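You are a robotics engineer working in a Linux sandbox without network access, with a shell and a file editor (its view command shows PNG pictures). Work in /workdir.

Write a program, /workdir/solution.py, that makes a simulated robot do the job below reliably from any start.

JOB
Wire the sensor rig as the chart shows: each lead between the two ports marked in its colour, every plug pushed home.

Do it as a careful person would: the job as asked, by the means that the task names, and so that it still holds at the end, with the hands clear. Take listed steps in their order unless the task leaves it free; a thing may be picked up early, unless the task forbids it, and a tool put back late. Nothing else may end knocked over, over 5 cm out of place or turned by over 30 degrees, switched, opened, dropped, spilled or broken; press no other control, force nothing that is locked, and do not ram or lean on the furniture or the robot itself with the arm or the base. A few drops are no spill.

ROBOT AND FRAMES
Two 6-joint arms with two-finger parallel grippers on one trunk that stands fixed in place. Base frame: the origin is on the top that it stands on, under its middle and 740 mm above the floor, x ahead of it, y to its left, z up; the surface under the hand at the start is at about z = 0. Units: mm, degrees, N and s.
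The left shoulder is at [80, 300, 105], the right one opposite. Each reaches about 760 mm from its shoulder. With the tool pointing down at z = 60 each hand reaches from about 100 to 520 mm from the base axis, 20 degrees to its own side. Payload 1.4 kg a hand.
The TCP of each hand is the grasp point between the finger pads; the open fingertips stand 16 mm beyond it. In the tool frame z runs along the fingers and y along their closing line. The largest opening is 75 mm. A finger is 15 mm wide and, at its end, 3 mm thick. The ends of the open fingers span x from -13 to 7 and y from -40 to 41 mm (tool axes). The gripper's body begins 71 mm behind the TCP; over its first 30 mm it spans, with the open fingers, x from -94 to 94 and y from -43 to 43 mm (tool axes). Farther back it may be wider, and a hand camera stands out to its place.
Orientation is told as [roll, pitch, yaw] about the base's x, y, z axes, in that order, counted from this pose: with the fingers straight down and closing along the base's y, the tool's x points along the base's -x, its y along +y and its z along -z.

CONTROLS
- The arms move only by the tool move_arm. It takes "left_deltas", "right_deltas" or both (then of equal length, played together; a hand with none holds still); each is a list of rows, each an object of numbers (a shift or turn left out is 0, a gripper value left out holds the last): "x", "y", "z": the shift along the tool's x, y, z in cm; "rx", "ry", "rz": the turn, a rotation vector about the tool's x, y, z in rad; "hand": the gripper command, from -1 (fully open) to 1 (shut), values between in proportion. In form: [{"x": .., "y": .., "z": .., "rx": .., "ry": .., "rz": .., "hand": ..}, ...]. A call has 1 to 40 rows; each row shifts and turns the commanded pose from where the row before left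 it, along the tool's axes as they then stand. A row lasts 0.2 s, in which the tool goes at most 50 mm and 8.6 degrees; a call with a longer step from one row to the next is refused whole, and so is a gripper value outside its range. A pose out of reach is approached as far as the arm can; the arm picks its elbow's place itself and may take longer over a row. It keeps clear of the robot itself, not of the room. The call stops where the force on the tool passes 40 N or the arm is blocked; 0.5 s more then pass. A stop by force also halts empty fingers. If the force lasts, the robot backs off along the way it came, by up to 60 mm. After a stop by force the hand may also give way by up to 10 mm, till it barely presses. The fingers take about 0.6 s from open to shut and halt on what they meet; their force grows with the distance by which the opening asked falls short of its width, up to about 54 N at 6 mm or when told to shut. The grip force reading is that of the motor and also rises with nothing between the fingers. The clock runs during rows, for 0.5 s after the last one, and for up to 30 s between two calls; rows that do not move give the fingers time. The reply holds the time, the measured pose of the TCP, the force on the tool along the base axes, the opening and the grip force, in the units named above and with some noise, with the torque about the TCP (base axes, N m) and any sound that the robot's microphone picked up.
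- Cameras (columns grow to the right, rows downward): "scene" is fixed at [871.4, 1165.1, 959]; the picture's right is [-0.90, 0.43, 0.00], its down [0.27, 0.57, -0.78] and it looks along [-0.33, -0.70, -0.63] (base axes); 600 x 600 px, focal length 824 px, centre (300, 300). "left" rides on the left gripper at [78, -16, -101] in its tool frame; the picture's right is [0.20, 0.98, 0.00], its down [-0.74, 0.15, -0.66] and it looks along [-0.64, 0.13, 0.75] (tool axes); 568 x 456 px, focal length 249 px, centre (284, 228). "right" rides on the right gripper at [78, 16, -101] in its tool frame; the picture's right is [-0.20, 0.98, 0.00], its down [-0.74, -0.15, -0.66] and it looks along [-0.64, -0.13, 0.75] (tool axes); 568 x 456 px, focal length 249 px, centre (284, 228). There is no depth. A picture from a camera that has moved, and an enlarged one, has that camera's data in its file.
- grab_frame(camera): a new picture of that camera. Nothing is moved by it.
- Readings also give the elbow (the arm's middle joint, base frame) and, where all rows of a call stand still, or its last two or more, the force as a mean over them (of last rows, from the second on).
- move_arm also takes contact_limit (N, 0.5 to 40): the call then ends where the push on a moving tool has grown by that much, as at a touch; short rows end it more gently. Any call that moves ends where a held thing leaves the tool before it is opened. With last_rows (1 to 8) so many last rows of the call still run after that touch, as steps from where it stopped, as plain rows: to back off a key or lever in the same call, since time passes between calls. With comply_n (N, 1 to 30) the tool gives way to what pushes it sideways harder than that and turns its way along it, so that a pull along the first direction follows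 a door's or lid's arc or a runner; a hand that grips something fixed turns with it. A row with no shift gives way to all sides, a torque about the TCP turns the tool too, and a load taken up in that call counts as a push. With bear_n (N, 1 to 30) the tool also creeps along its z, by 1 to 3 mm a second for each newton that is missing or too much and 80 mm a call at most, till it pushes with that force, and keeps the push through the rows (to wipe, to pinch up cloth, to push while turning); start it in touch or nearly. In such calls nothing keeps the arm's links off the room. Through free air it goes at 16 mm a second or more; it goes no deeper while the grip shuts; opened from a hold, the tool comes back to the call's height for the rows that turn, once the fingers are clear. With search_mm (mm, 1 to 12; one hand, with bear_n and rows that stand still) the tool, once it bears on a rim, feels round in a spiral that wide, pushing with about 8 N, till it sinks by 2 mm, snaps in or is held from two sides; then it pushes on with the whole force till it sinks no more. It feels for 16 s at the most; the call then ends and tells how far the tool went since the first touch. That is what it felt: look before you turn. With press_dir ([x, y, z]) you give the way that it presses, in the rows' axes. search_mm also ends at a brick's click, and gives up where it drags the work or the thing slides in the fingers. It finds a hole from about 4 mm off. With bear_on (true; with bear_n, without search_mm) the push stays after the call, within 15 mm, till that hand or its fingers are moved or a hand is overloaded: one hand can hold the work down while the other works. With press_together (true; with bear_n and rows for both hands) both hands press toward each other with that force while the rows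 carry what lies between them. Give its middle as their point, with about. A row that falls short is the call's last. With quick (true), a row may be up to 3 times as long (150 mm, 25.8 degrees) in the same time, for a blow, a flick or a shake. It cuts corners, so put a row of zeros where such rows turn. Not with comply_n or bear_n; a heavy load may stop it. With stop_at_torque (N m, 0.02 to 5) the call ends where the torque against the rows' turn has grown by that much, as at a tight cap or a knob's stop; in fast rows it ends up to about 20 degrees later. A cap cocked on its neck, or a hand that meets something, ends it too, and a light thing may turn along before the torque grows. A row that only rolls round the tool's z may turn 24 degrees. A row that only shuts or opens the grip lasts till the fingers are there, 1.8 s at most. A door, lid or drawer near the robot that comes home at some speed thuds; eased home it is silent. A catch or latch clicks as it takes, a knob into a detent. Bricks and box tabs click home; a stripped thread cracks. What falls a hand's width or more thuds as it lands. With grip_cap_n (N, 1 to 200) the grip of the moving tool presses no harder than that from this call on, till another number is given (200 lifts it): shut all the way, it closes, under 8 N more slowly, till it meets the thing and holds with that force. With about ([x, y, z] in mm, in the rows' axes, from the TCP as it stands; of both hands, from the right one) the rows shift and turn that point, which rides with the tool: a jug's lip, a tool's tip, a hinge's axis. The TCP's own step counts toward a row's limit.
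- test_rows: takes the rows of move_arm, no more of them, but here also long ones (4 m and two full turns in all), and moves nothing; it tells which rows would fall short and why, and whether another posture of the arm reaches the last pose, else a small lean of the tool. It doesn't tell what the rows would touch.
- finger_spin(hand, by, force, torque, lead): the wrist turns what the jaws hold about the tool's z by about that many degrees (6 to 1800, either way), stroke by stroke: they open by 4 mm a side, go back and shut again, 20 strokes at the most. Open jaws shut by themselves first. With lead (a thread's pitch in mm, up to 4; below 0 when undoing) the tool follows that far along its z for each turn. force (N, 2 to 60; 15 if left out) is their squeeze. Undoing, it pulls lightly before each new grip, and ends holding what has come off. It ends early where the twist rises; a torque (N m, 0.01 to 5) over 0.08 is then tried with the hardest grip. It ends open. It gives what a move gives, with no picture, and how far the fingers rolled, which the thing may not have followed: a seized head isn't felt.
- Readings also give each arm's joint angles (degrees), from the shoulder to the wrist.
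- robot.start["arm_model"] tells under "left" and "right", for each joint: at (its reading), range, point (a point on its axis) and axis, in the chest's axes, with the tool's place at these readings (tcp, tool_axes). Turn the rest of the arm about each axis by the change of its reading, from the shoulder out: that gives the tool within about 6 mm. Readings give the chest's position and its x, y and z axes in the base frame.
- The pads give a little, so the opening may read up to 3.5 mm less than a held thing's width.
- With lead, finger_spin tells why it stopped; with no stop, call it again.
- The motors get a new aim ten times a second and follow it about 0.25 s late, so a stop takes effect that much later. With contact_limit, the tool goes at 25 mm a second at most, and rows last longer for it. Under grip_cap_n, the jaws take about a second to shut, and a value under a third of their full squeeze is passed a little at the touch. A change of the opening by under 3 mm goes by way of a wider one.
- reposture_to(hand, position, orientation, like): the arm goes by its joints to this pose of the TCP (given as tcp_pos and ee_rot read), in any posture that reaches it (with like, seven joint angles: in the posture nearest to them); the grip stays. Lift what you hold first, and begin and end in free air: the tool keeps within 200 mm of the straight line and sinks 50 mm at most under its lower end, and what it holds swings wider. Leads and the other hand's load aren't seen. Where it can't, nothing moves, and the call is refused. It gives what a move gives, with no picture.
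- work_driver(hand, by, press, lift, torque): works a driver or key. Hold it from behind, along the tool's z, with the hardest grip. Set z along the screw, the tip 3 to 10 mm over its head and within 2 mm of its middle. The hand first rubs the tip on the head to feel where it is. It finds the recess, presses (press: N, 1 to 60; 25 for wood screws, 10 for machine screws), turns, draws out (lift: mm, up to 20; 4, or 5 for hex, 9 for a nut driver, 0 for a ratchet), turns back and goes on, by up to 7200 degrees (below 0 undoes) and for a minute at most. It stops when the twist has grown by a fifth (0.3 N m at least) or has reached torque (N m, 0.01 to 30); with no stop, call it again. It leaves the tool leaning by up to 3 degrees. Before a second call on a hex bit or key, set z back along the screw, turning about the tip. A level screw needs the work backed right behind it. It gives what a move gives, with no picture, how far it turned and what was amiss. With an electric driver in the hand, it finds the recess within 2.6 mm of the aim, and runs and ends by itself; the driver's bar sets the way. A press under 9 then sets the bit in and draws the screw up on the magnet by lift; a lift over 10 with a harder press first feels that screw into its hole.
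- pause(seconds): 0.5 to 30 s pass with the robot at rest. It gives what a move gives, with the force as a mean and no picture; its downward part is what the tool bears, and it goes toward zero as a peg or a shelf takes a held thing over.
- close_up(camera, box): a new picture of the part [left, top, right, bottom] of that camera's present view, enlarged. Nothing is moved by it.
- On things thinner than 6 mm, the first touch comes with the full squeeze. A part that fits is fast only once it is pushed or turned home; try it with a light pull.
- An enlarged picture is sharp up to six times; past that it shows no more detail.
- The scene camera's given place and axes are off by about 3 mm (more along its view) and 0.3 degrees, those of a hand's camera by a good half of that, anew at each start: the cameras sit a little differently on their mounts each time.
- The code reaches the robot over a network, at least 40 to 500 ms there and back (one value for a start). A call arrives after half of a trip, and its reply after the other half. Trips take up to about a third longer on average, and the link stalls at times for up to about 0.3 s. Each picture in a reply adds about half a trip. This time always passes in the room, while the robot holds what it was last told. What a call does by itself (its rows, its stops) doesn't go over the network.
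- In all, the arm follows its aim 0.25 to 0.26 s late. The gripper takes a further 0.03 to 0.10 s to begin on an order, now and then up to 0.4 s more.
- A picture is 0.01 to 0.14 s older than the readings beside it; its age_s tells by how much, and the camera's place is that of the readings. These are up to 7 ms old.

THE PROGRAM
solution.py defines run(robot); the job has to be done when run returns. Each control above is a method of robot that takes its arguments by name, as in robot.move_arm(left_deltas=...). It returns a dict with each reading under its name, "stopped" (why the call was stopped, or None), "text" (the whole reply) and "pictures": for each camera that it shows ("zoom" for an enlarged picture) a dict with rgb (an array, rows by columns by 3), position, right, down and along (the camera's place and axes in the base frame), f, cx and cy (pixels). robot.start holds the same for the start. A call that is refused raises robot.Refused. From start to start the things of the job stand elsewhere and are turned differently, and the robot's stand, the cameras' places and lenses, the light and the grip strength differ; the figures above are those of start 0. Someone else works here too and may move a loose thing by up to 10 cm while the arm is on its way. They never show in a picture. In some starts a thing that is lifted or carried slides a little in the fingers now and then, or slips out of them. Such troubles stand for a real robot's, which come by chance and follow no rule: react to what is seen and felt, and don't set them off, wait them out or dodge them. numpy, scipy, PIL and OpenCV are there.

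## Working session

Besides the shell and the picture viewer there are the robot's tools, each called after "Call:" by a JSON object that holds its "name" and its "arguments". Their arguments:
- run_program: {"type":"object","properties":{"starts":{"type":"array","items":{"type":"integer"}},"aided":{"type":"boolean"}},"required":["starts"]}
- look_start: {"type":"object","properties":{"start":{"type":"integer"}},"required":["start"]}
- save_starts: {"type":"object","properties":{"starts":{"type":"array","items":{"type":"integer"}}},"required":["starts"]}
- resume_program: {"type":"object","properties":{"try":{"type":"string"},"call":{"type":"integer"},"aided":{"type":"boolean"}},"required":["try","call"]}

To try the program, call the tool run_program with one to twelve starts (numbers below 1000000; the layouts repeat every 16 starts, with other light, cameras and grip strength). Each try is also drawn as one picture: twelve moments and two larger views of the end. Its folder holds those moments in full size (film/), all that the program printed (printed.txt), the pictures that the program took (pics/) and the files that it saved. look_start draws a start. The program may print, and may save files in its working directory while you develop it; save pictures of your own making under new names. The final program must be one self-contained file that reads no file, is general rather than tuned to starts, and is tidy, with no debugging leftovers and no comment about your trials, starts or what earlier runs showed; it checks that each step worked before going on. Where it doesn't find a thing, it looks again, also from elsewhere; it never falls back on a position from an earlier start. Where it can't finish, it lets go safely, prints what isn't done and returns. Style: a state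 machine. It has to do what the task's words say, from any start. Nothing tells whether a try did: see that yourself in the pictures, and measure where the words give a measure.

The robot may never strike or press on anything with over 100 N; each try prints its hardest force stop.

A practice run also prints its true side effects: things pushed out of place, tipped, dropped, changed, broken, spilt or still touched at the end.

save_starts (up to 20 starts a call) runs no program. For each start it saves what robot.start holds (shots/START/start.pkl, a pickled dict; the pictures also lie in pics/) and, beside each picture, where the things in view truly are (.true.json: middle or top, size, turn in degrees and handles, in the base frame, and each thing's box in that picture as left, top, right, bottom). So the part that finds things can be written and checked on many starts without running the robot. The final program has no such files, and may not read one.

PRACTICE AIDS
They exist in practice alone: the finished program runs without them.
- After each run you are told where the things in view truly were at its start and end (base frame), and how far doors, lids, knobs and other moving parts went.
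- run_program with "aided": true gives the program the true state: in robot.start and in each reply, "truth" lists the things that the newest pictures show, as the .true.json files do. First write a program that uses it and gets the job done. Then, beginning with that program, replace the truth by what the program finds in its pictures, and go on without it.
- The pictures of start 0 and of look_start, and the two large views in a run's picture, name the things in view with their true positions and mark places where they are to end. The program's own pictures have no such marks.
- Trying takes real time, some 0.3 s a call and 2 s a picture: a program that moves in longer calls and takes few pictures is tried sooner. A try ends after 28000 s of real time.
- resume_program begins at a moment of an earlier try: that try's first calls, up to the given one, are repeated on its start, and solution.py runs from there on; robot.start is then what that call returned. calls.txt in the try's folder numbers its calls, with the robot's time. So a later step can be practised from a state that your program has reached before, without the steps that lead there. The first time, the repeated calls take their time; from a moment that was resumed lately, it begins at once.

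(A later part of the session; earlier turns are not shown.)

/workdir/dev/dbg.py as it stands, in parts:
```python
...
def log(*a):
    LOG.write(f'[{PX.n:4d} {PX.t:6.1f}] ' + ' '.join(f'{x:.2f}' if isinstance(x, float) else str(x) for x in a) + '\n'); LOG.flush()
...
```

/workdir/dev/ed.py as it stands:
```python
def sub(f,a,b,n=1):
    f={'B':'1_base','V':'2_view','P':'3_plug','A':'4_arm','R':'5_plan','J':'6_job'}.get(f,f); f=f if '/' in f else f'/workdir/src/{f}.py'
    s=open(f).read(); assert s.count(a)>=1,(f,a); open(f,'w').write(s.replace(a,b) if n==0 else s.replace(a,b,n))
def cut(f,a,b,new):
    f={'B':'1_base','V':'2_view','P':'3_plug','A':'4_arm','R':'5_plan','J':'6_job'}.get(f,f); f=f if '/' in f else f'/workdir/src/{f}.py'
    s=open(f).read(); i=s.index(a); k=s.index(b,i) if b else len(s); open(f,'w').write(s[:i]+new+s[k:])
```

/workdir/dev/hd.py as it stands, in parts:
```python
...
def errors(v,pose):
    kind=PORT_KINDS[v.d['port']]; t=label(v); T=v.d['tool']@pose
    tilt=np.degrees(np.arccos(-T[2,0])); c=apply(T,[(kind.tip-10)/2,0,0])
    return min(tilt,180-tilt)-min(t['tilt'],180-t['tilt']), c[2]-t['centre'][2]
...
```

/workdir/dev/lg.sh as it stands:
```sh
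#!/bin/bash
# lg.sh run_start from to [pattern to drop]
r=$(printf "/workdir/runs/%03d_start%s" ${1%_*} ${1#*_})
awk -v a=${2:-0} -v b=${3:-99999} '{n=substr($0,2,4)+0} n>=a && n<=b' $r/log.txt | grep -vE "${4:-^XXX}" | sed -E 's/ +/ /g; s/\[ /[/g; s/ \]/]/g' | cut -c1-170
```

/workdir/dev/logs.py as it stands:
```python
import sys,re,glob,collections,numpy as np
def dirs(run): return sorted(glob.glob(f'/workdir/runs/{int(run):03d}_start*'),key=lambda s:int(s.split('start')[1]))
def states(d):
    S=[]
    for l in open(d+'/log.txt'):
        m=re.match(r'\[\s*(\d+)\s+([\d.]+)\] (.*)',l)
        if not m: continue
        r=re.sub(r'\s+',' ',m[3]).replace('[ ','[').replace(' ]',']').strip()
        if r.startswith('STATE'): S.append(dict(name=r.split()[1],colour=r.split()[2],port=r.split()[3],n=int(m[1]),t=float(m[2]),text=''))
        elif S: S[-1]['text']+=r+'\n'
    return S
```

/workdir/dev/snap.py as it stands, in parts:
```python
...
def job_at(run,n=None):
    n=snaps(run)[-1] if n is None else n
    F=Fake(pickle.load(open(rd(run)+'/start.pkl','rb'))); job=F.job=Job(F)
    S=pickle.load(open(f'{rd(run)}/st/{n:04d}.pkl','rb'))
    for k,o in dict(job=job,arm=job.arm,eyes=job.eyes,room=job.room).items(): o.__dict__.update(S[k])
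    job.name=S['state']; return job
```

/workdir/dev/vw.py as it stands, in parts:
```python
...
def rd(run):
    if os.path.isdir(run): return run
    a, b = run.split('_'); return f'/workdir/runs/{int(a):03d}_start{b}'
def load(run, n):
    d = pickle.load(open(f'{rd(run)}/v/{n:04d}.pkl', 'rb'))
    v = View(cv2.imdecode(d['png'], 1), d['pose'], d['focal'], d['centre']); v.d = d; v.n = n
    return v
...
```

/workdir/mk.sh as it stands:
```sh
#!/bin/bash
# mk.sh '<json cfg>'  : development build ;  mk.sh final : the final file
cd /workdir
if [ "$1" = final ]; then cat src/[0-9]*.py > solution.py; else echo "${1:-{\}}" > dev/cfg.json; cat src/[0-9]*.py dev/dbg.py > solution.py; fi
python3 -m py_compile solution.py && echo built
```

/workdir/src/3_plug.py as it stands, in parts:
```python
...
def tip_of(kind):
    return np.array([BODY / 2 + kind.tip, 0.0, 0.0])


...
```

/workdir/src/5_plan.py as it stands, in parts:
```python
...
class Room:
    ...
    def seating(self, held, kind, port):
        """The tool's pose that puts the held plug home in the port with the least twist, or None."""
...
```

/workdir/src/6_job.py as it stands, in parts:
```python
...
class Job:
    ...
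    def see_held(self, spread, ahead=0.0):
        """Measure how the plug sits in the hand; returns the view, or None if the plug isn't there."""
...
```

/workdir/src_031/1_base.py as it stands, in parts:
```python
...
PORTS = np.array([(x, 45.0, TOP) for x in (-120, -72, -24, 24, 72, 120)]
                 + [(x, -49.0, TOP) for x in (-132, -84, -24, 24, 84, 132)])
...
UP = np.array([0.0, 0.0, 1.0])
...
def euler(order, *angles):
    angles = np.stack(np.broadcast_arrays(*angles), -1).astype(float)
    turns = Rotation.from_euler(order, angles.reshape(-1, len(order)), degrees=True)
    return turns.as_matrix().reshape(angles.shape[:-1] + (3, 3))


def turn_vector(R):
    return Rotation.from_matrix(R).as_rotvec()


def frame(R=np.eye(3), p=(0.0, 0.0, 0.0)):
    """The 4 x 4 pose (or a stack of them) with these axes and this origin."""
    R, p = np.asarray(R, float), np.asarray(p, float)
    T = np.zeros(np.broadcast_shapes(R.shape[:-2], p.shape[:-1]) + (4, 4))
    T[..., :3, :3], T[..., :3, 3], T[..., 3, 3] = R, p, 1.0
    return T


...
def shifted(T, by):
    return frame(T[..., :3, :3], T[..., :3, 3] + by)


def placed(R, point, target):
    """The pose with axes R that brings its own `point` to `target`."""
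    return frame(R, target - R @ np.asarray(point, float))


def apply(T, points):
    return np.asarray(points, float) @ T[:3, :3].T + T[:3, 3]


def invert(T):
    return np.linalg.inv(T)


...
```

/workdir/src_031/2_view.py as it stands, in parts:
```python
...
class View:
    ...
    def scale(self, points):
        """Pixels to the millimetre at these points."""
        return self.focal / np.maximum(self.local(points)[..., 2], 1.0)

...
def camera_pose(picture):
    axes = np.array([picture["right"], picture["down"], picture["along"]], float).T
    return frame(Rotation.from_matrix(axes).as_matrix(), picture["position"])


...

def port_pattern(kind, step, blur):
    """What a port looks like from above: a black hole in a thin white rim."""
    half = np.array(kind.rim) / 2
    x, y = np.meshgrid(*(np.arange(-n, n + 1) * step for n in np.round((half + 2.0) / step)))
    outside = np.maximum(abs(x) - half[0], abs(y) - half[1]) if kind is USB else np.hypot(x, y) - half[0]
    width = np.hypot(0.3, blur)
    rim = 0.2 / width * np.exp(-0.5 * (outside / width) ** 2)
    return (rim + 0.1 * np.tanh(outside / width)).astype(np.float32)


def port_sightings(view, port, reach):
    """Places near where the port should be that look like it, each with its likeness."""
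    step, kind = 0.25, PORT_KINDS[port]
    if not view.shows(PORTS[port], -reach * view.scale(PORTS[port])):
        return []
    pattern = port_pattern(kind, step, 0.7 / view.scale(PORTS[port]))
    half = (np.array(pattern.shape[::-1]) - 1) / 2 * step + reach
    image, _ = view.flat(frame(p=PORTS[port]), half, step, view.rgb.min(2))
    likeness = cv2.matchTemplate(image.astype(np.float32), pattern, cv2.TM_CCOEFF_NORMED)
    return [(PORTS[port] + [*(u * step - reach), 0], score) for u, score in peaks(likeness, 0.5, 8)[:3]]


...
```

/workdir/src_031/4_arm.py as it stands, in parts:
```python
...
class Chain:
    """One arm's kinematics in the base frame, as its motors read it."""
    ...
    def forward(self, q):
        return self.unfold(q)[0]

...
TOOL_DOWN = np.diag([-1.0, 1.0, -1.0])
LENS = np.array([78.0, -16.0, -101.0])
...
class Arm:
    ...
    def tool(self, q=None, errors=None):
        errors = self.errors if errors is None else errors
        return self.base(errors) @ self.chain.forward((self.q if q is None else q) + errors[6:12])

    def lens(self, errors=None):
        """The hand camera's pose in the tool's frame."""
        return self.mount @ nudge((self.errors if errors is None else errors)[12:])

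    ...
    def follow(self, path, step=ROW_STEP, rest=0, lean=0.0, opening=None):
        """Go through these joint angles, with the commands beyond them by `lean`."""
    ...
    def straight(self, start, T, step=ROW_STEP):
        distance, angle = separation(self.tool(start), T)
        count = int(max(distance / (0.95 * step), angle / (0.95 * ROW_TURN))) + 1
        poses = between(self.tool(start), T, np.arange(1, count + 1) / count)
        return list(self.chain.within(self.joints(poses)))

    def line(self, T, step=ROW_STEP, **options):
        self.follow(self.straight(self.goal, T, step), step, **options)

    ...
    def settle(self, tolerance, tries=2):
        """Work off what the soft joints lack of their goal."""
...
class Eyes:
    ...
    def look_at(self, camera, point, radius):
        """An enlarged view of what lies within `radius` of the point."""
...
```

View /workdir/v/a.png

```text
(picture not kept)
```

```bash
cd /workdir/dev; ./lg.sh 35_8 0 999 | cut -c1-150
```

```text
[42 0.0] /workdir/runs/035_start8
[43 0.0] held v43 q 1.00 phi 18>31.8 c [2.1 0.4 10.3] tip [17.4 0.4 35.] o 9.80 (0.7s) T dz 1.6 dxy [7. -8.] tilt 14.3/17
[44 83.0] move [-68.3 45.4 85.9] az 0 el -32 roll -0 err [1.3 -0.1 -1.9] 0.8deg o 9.50 tip [-70.4 44.6 45.]
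[45 83.9] move [-68.3 45.4 85.9] az 0 el -32 roll -0 err [1.1 -0.3 -0.4] 0.7deg o 9.50 tip [-70.5 44.4 46.6]
[46 84.8] move [-68.3 45.4 85.9] az 0 el -32 roll -0 err [0.8 -0.4 -0.3] 0.7deg o 9.50 tip [-70.8 44.4 46.7]
[48 86.1] move [-68.3 45.4 81.9] az 0 el -32 roll -0 err [0.7 1.8 1.8] 0.4deg o 9.50 tip [-71. 46.9 44.7]
[49 86.9] move [-68.3 45.4 81.9] az 0 el -32 roll -0 err [0.4 -0. -0.5] 0.5deg o 9.50 tip [-71.4 44.9 42.5]
[51 88.6] move [-68.3 45.4 73.9] az 0 el -32 roll -0 err [-0.4 0.3 4.8] 0.5deg o 9.50 tip [-72.1 45.3 39.7]
[53 90.3] move [-68.3 45.4 66.9] az 0 el -32 roll -0 err [-0. 0.1 11.3] 0.6deg o 9.50 tip [-71.8 45.4 39.3]
[55 91.9] move [-68.3 45.4 81.9] az 0 el -32 roll -0 err [-0.1 -1.2 0.4] 0.5deg o 9.50 tip [-71.9 43.8 43.4]
[56 92.8] move [-68.3 45.4 81.9] az 0 el -32 roll -0 err [-0.2 -0.6 0.3] 0.4deg o 9.50 tip [-72. 44.4 43.2]
[58 110.9] seek (24.0, 5.0) False tip [1.4 3.1 -1.9]
[60 112.3] STOPPED row 2: the force on the tool changed by as much as was asked
[60 112.3] press (1.0,) None tip [-1.5 0.8 1.8]
[62 113.6] move [-68.3 45.4 81.9] az 0 el -32 roll -0 err [1.5 1.9 -2.6] 0.3deg o 9.50 tip [-70.4 47.1 40.4]
[63 114.5] move [-68.3 45.4 81.9] az 0 el -32 roll -0 err [1.2 1.6 -2.] 0.6deg o 9.50 tip [-70.5 46.9 41.]
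[64 115.4] move [-68.3 45.4 81.9] az 0 el -32 roll -0 err [-0.2 0.4 -0.4] 0.5deg o 9.50 tip [-71.9 45.6 42.6]
```

```bash
cd /workdir/dev; cat > e3.py <<'EOF'
from ed import *
sub('V', '''def port_pattern(kind, step, blur):
    """What a port looks like from above: a black hole in a thin white rim."""''', '''def port_patterns(kind, step, blur):
    """What a port looks like from above: a hole, black or glaring, in a thin white rim."""''')
sub('V', "    return (rim + 0.1 * np.tanh(outside / width)).astype(np.float32)", "    return [(rim + depth * np.tanh(outside / width)).astype(np.float32) for depth in (0.1, -0.08)]")
sub('V', '''    pattern = port_pattern(kind, step, 0.7 / view.scale(PORTS[port]))
    half = (np.array(pattern.shape[::-1]) - 1) / 2 * step + reach
''', '''    patterns = port_patterns(kind, step, 0.7 / view.scale(PORTS[port]))
    half = (np.array(patterns[0].shape[::-1]) - 1) / 2 * step + reach
''')
sub('V', "    likeness = cv2.matchTemplate(image.astype(np.float32), pattern, cv2.TM_CCOEFF_NORMED)", "    likeness = np.max([cv2.matchTemplate(image.astype(np.float32), pattern, cv2.TM_CCOEFF_NORMED)\n                       for pattern in patterns], 0)")
EOF
python3 e3.py; python3 - <<'EOF'
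from vw import *
for r,n in (('33_8',42),('33_8',54),('33_4',55),('33_4',67),('33_4',78),('33_2',158),('33_8',138)):
    v=load(r,n); p=v.d['port']; print(r,n,[((a-PORTS[p])[:2].round(1).tolist(),round(b,2)) for a,b in port_sightings(v,p,6.)])
EOF
cat > x3.py <<'EOF'
job.see_held((18, 6, 5, 1), 16)
tip = tip_of(job.kind); axes = job.room.seating(job.held, job.kind, job.port)[:3, :3]; P = PORTS[job.port]
def pose(off): return placed(axes, apply(job.held, tip), P + off)
def port_now():
    v = job.eyes.look_at('left', P, 14); s = port_sightings(v, job.port, 4.0)
    return (s[0][0] - P, s[0][1]) if s else (None, 0)
arm.line(pose(np.array([0, 0, 7.])), 6.0); arm.settle(1.0)
m, q = port_now(); log('R mouth', m, q)
rng = np.random.default_rng(1); fix = np.zeros(3)
for k in range(50):
    want = m + np.r_[rng.normal(size=2) * 0.9, 0]
    path = arm.straight(arm.goal, shifted(arm.tool(arm.goal), 0.01 * UP))
    for z in (3.5, -5):
        path += arm.straight(path[-1], pose(want + fix + z * UP), 8.0 if z > 0 else 4.5)
    arm.follow(path[1:], 8.0)
    got = job.tip() - P; fix += 0.6 * (want - got) * [1, 1, 0] * (got[2] > -2.5)
    log('R', k, 'want', (want - m)[:2], 'got', (got - m), 'r', round(np.linalg.norm((got - m)[:2]), 1), 'IN' if got[2] < -2.5 else '')
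EOF
cd ..; ./mk.sh '{"resume":["runs/033_start8",42],"exp":"x3.py"}'
```

```text
33_8 42 [([0.8, -0.1], 0.88)]
33_8 54 [([-0.3, -0.5], 0.93)]
33_4 55 [([0.4, 0.5], 0.78)]
33_4 67 [([0.3, 0.5], 0.84)]
33_4 78 [([0.3, 0.7], 0.73)]
33_2 158 [([1.7, 0.3], 0.84)]
33_8 138 [([0.6, -0.5], 0.8)]
built
```

Call:
{"name": "resume_program", "arguments": {"try": "033_start8", "call": 42}}

```text
start 8: the program ran to its end; ended at 161 s after 55 calls; force stops 0; side effects: yellow lead b is still touched; picture: runs/036_start8/film.png
truly, at the start (base frame, mm): blue lead middle [542.0, 431.0, 4.0]; blue plug middle [431.0, 391.0, 5.0], turned -60.0 degrees; blue plug middle [451.0, 357.0, 5.0], turned -59.0 degrees; yellow lead middle [566.0, 382.0, 4.0]; yellow plug middle [473.0, 310.0, 6.0], turned -43.0 degrees; yellow plug middle [498.0, 280.0, 6.0], turned -42.0 degrees; red lead middle [657.0, 275.0, 3.0]; red plug middle [549.0, 229.0, 6.0], turned -57.0 degrees; red plug middle [570.0, 195.0, 6.0], turned -57.0 degrees; green lead middle [-35.0, 55.0, 3.0]; green plug middle [28.0, 166.0, 7.0], turned -39.0 degrees; green plug middle [60.0, 141.0, 7.0], turned -39.0 degrees; purple lead middle [47.0, -132.0, 4.0]; purple plug middle [124.0, -34.0, 5.0], turned -45.0 degrees; purple plug middle [141.0, -76.0, 5.0], turned -42.0 degrees; orange lead middle [54.0, -193.0, 4.0]
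truly, at the end (base frame, mm): blue lead middle [470.0, 257.0, 6.0]; blue plug middle [434.0, 369.0, 5.0], turned -155.0 degrees; blue plug middle [416.0, 355.0, 5.0], turned -162.0 degrees; yellow lead middle [447.0, 207.0, 42.0]; yellow plug middle [356.0, 325.0, 6.0], turned -123.0 degrees; yellow plug middle [387.0, 143.0, 67.0], turned -36.0 degrees; red lead middle [657.0, 275.0, 3.0]; red plug middle [549.0, 229.0, 6.0], turned -57.0 degrees; red plug middle [570.0, 195.0, 6.0], turned -57.0 degrees; green lead middle [-35.0, 55.0, 3.0]; green plug middle [28.0, 166.0, 7.0], turned -39.0 degrees; green plug middle [60.0, 141.0, 7.0], turned -39.0 degrees; purple lead middle [47.0, -132.0, 4.0]; purple plug middle [124.0, -34.0, 5.0], turned -45.0 degrees; purple plug middle [141.0, -76.0, 5.0], turned -42.0 degrees; orange lead middle [54.0, -193.0, 4.0]
```

```bash
cd /workdir/dev; ./lg.sh 36_8 0 999 'move' | cut -c1-150
```

```text
[42 0.0] /workdir/runs/036_start8
[43 0.0] held v43 q 1.00 phi 18>32.0 c [2.3 0.2 9.9] tip [17.7 0.2 34.5] o 9.80 (0.7s) 
[47 85.0] port [([1.1, -0.1], 0.9)]
[47 85.0] R mouth [1.1 -0.1 0.] 0.90
[48 86.7] R 0 want [0.3 0.7] got [1.5 2.2 0.4] r 2.70 
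[49 88.2] R 1 want [0.3 -1.2] got [0.8 -0.9 -1.8] r 1.20 
[50 89.7] R 2 want [0.8 0.4] got [0.7 2.6 0.4] r 2.70 
[51 91.2] R 3 want [-0.5 0.5] got [1.2 -0.5 -2.] r 1.30 
[52 92.7] R 4 want [0.3 0.3] got [0. -0.5 -0.7] r 0.50 
[53 94.2] R 5 want [0. 0.5] got [-0.3 0.9 0.1] r 1.00 
[54 95.7] R 6 want [-0.7 -0.1] got [-1.1 0.1 0.1] r 1.10 
[55 97.2] R 7 want [-0.4 0.5] got [-0.5 -0.3 -0.2] r 0.60 
[56 98.7] R 8 want [0. -0.3] got [1. 0.1 -0.2] r 1.00 
[57 100.2] R 9 want [-0.7 -0.2] got [-1.5 1. 0.1] r 1.80 
[58 101.7] R 10 want [0. -0.2] got [-0.3 -2.5 0.3] r 2.50 
[59 103.2] R 11 want [1.2 0.9] got [0.7 0.4 0.9] r 0.80 
[60 104.7] R 12 want [-2.4 -1.7] got [-2. -1. 0.] r 2.20 
[61 106.2] R 13 want [-0.2 -0.4] got [-1.6 -0.4 0.3] r 1.70 
[62 107.7] R 14 want [0.2 0.2] got [-0.5 1.9 0.1] r 1.90 
[63 109.2] R 15 want [1.9 -1.] got [2.4 -0.6 -1.7] r 2.40 
[64 110.7] R 16 want [-0.3 1.8] got [0.3 0.9 0.1] r 1.00 
[65 112.2] R 17 want [0.6 0.6] got [1.1 1.8 0.1] r 2.10 
[66 113.8] R 18 want [-0.5 -1.5] got [-0.3 -3.4 0.5] r 3.40 
[67 115.4] R 19 want [0.2 0.1] got [-0. 0.6 0.3] r 0.60 
[68 116.9] R 20 want [-1.1 -0.6] got [-1.4 0.6 0.5] r 1.50 
[69 118.4] R 21 want [-0.1 -0.9] got [-0.6 -1.5 0.2] r 1.60 
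[70 119.9] R 22 want [-0.1 0.1] got [-0. -1.2 0.1] r 1.20 
[71 121.4] R 23 want [0. -0.5] got [-1. -0.1 0.6] r 1.00 
[72 122.9] R 24 want [0.5 0.8] got [-0.4 1.5 0.4] r 1.60 
[73 124.4] R 25 want [0.3 -0.7] got [-0.5 -0.3 0.2] r 0.60 
[74 126.0] R 26 want [0.7 -0.5] got [0.3 -1.3 -0.] r 1.30 
[75 127.5] R 27 want [0.8 -1.] got [2. -0.5 -0.7] r 2.10 
[76 128.9] R 28 want [0.8 -0.] got [1.4 0.3 0.] r 1.40 
[77 130.4] R 29 want [-1.1 -0.3] got [-0.9 -1. 0.1] r 1.30 
[78 131.9] R 30 want [0. 0.2] got [-0.1 0.9 1.3] r 0.90 
[79 133.4] R 31 want [-0.9 -1.] got [0.4 -1. -0.3] r 1.10 
[80 134.9] R 32 want [0.2 -0.4] got [-0.2 -1.4 -0.2] r 1.40 
[81 136.4] R 33 want [0.2 0.7] got [-0. 0.5 0.] r 0.50 
[82 137.9] R 34 want [-1.5 0.2] got [-1.3 0.7 0.3] r 1.50 
[83 139.4] R 35 want [1.1 -0.3] got [1. -0.9 -0.2] r 1.30 
[84 140.9] R 36 want [-0.7 0.7] got [-1.3 1.3 0.2] r 1.80 
[85 142.4] R 37 want [0.2 0.8] got [-0.1 0.4 0.2] r 0.40 
[86 143.9] R 38 want [-0.3 -1.3] got [-0.1 -1.6 0.1] r 1.60 
[87 145.4] R 39 want [-0.1 -0.4] got [-0.3 -0.9 0.4] r 0.90 
[88 146.9] R 40 want [0.7 0.2] got [0.2 -1.3 0.] r 1.30 
[89 148.5] R 41 want [-1.5 -1.1] got [-1.2 -1. 0.8] r 1.60 
[90 149.9] R 42 want [0.8 0.6] got [0.1 1.4 1.2] r 1.40 
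[91 151.4] R 43 want [-0.6 -0.] got [-0.1 -0.1 0.2] r 0.20 
[92 152.9] R 44 want [0.4 0.4] got [-0. 1.1 0.5] r 1.10 
[93 154.4] R 45 want [0.8 0.2] got [0.1 -0.3 -0.4] r 0.30 
[94 156.0] R 46 want [-0.1 -0.2] got [0.3 0.1 -0.4] r 0.30 
[95 157.5] R 47 want [1. -2.] got [0.3 -1.5 -0.9] r 1.50 
[96 159.0] R 48 want [-0.1 0.] got [0.3 -0.3 -0.1] r 0.40 
[97 160.5] R 49 want [-1.3 0.3] got [-0.4 0.2 -0.] r 0.50 
```

```bash
cd /workdir/dev; python3 - <<'EOF'
from vw import *
for s in range(12):
    S=pickle.load(open(rd(f'33_{s}')+'/start.pkl','rb'))
    read=frame(euler('xyz',*S['left_ee_rot'])@TOOL_DOWN,S['left_tcp_pos']); M=invert(read)@camera_pose(S['pictures']['left'])
    m=S['arm_model']['left']; ch=Chain(m,np.array(S['chest position'])); F=ch.forward(ch.start); M2=invert(F)@camera_pose(S['pictures']['left'])
    print(s,M[:3,3],np.degrees(turn_vector(M[:3,:3])),M2[:3,3],S['left_tcp_pos'],S['pictures']['left']['position'],S['pictures']['left'].get('age_s'))
print(S['pictures']['left'].keys(), S['pictures']['left']['right'], S['left_ee_rot'], m['tcp'], m['tool_axes'])
EOF
```

```text
0 [  78.21  -15.13 -101.07] [-34.28 -28.02  74.75] [  78.27  -15.39 -100.82] [396.8, 296.5, 122.1] [320.9 281.9 225. ] 0.018
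1 [  78.42  -15.24 -101.05] [-34.36 -27.93  74.6 ] [  78.29  -15.14 -100.98] [398.9, 297.5, 123.3] [322.1 282.3 225.6] 0.035
2 [  77.6   -15.37 -100.87] [-34.27 -27.84  74.64] [  77.44  -15.17 -100.96] [396.6, 296.4, 135.1] [321.8 282.  238.2] 0.024
3 [  77.19  -17.05 -101.04] [-34.48 -27.9   74.8 ] [  76.91  -16.91 -100.91] [395.0, 297.2, 114.3] [321.2 280.5 217.9] 0.028
4 [  78.49  -15.36 -100.97] [-34.46 -27.95  74.59] [  78.5   -15.37 -100.97] [397.4, 296.5, 115.7] [321.2 281.8 218.5] 0.022
5 [  78.25  -15.65 -100.9 ] [-34.32 -27.89  74.74] [  78.4   -15.46 -100.75] [395.8, 297.2, 118.7] [320.4 281.9 221.8] 0.038
6 [  76.99  -15.05 -101.  ] [-34.32 -27.87  74.65] [  77.38  -15.37 -101.02] [396.3, 296.9, 119.0] [321.8 282.2 221.9] 0.033
7 [  77.91  -16.93 -100.78] [-34.27 -27.91  74.69] [  78.08  -16.89 -100.73] [210.6, 619.1, 111.2] [132.9 600.8 211.9] 0.032
8 [  76.97  -15.93 -100.89] [-34.33 -27.93  74.7 ] [  76.88  -15.78 -101.1 ] [398.6, 296.7, 116.8] [323.4 281.3 219.1] 0.027
9 [  77.27  -15.15 -101.01] [-34.35 -28.    74.55] [  77.29  -15.22 -100.97] [394.6, 296.9, 119.1] [320.9 282.1 222.8] 0.046
10 [  78.12  -16.97 -101.01] [-34.32 -27.94  74.88] [  78.16  -16.9  -100.97] [206.6, 620.0, 110.0] [128.9 601.7 211.1] 0.031
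11 [  77.05  -15.55 -100.83] [-34.36 -28.05  74.74] [  76.95  -15.57 -100.8 ] [396.1, 297.0, 118.6] [321.9 281.8 221.6] 0.048
dict_keys(['position', 'right', 'down', 'along', 'f', 'cx', 'cy', 'age_s', 'rgb']) [-0.2   0.98  0.  ] [-0.2, 1.6, 0.0] [396.1, 296.9, 13.7] [[-0.9996, 0.0006, 0.0271], [0.0005, 1.0, -0.0032], [-0.0271, -0.0032, -0.9996]]
```

```bash
cd /workdir/dev; python3 - <<'EOF'
from snap import *
import re
from logs import states
for s in range(12):
    S=pickle.load(open(rd(f'33_{s}')+'/start.pkl','rb'))
    read=frame(euler('xyz',*S['left_ee_rot'])@TOOL_DOWN,S['left_tcp_pos']); M=invert(read)@camera_pose(S['pictures']['left'])
    job=job_at(f'33_{s}'); L=job.arm.lens()
    ys=[float(m[1]) for r in (31,33) for m in re.finditer(r'held v\d+ q 1.00 phi \S+>[89]\d\.\d c \[\s*\S+\s+(\S+)',open(rd(f'{r}_{s}')+'/log.txt').read())]
    print(s,'given-nominal',M[:3,3]-LENS,'learned',L[:3,3]-LENS,'rot',job.arm.errors[15:],'cy',np.median(ys), 'joint errs',job.arm.errors[6:12].round(1))
EOF
```

```text
0 given-nominal [ 0.21  0.87 -0.07] learned [ 0.21 -0.72  0.05] rot [-0.03 -0.06 -0.04] cy 0.5 joint errs [ 0.  -0.   0.5 -0.4  0.6  2.5]
1 given-nominal [ 0.42  0.76 -0.05] learned [ 1.76 -2.53 -1.25] rot [-0.   -0.26 -0.01] cy -0.1 joint errs [-0.1  0.7 -0.3 -4.   1.3 -3.1]
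2 given-nominal [-0.4   0.63  0.13] learned [1.28 0.23 0.11] rot [0.14 0.17 0.05] cy 0.8500000000000001 joint errs [-0.1  0.   0.  -1.5 -2.8  3.8]
3 given-nominal [-0.81 -1.05 -0.04] learned [ 2.34  0.24 -2.7 ] rot [-0.01  0.15  0.07] cy 0.6 joint errs [-0.   0.5  0.2 -2.8  1.5  0.4]
4 given-nominal [0.49 0.64 0.03] learned [-0.32  0.87  0.63] rot [-0.07  0.07 -0.04] cy 0.6 joint errs [0.  0.  0.5 0.2 0.4 2.7]
5 given-nominal [0.25 0.35 0.1 ] learned [2.01 0.74 0.59] rot [-0.06  0.2   0.04] cy 0.7 joint errs [ 0.1  0.3  0.3 -2.2  2.3  2.7]
6 given-nominal [-1.01  0.95  0.  ] learned [-1.15 -0.09  0.23] rot [-0.08  0.01 -0.01] cy 0.6 joint errs [ 0.1  0.1  0.5 -1.6  2.2  2. ]
7 given-nominal [-0.09 -0.93  0.22] learned [-0.51  1.58  0.32] rot [-0.07  0.2   0.04] cy 0.2 joint errs [ 0.1 -0.   0.6  0.3  1.5  0.6]
8 given-nominal [-1.03  0.07  0.11] learned [-1.32 -1.88 -1.99] rot [-0.11 -0.12  0.01] cy 0.95 joint errs [-0.  -0.4  1.7  1.1  0.8  0.3]
9 given-nominal [-0.73  0.85 -0.01] learned [ 0.87 -0.19 -0.32] rot [-0.06 -0.05 -0.03] cy -0.3 joint errs [-0.1  0.2  0.2 -2.7  0.8 -0.3]
10 given-nominal [ 0.12 -0.97 -0.01] learned [0.69 0.   0.08] rot [0.15 0.08 0.05] cy 0.7 joint errs [-0.  -0.   0.3 -1.6 -0.8  0.9]
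11 given-nominal [-0.95  0.45  0.17] learned [ 2.11  0.64 -1.38] rot [0.02 0.09 0.  ] cy 0.3 joint errs [ 0.   0.3  0.3 -1.6  0.7  0.4]
```

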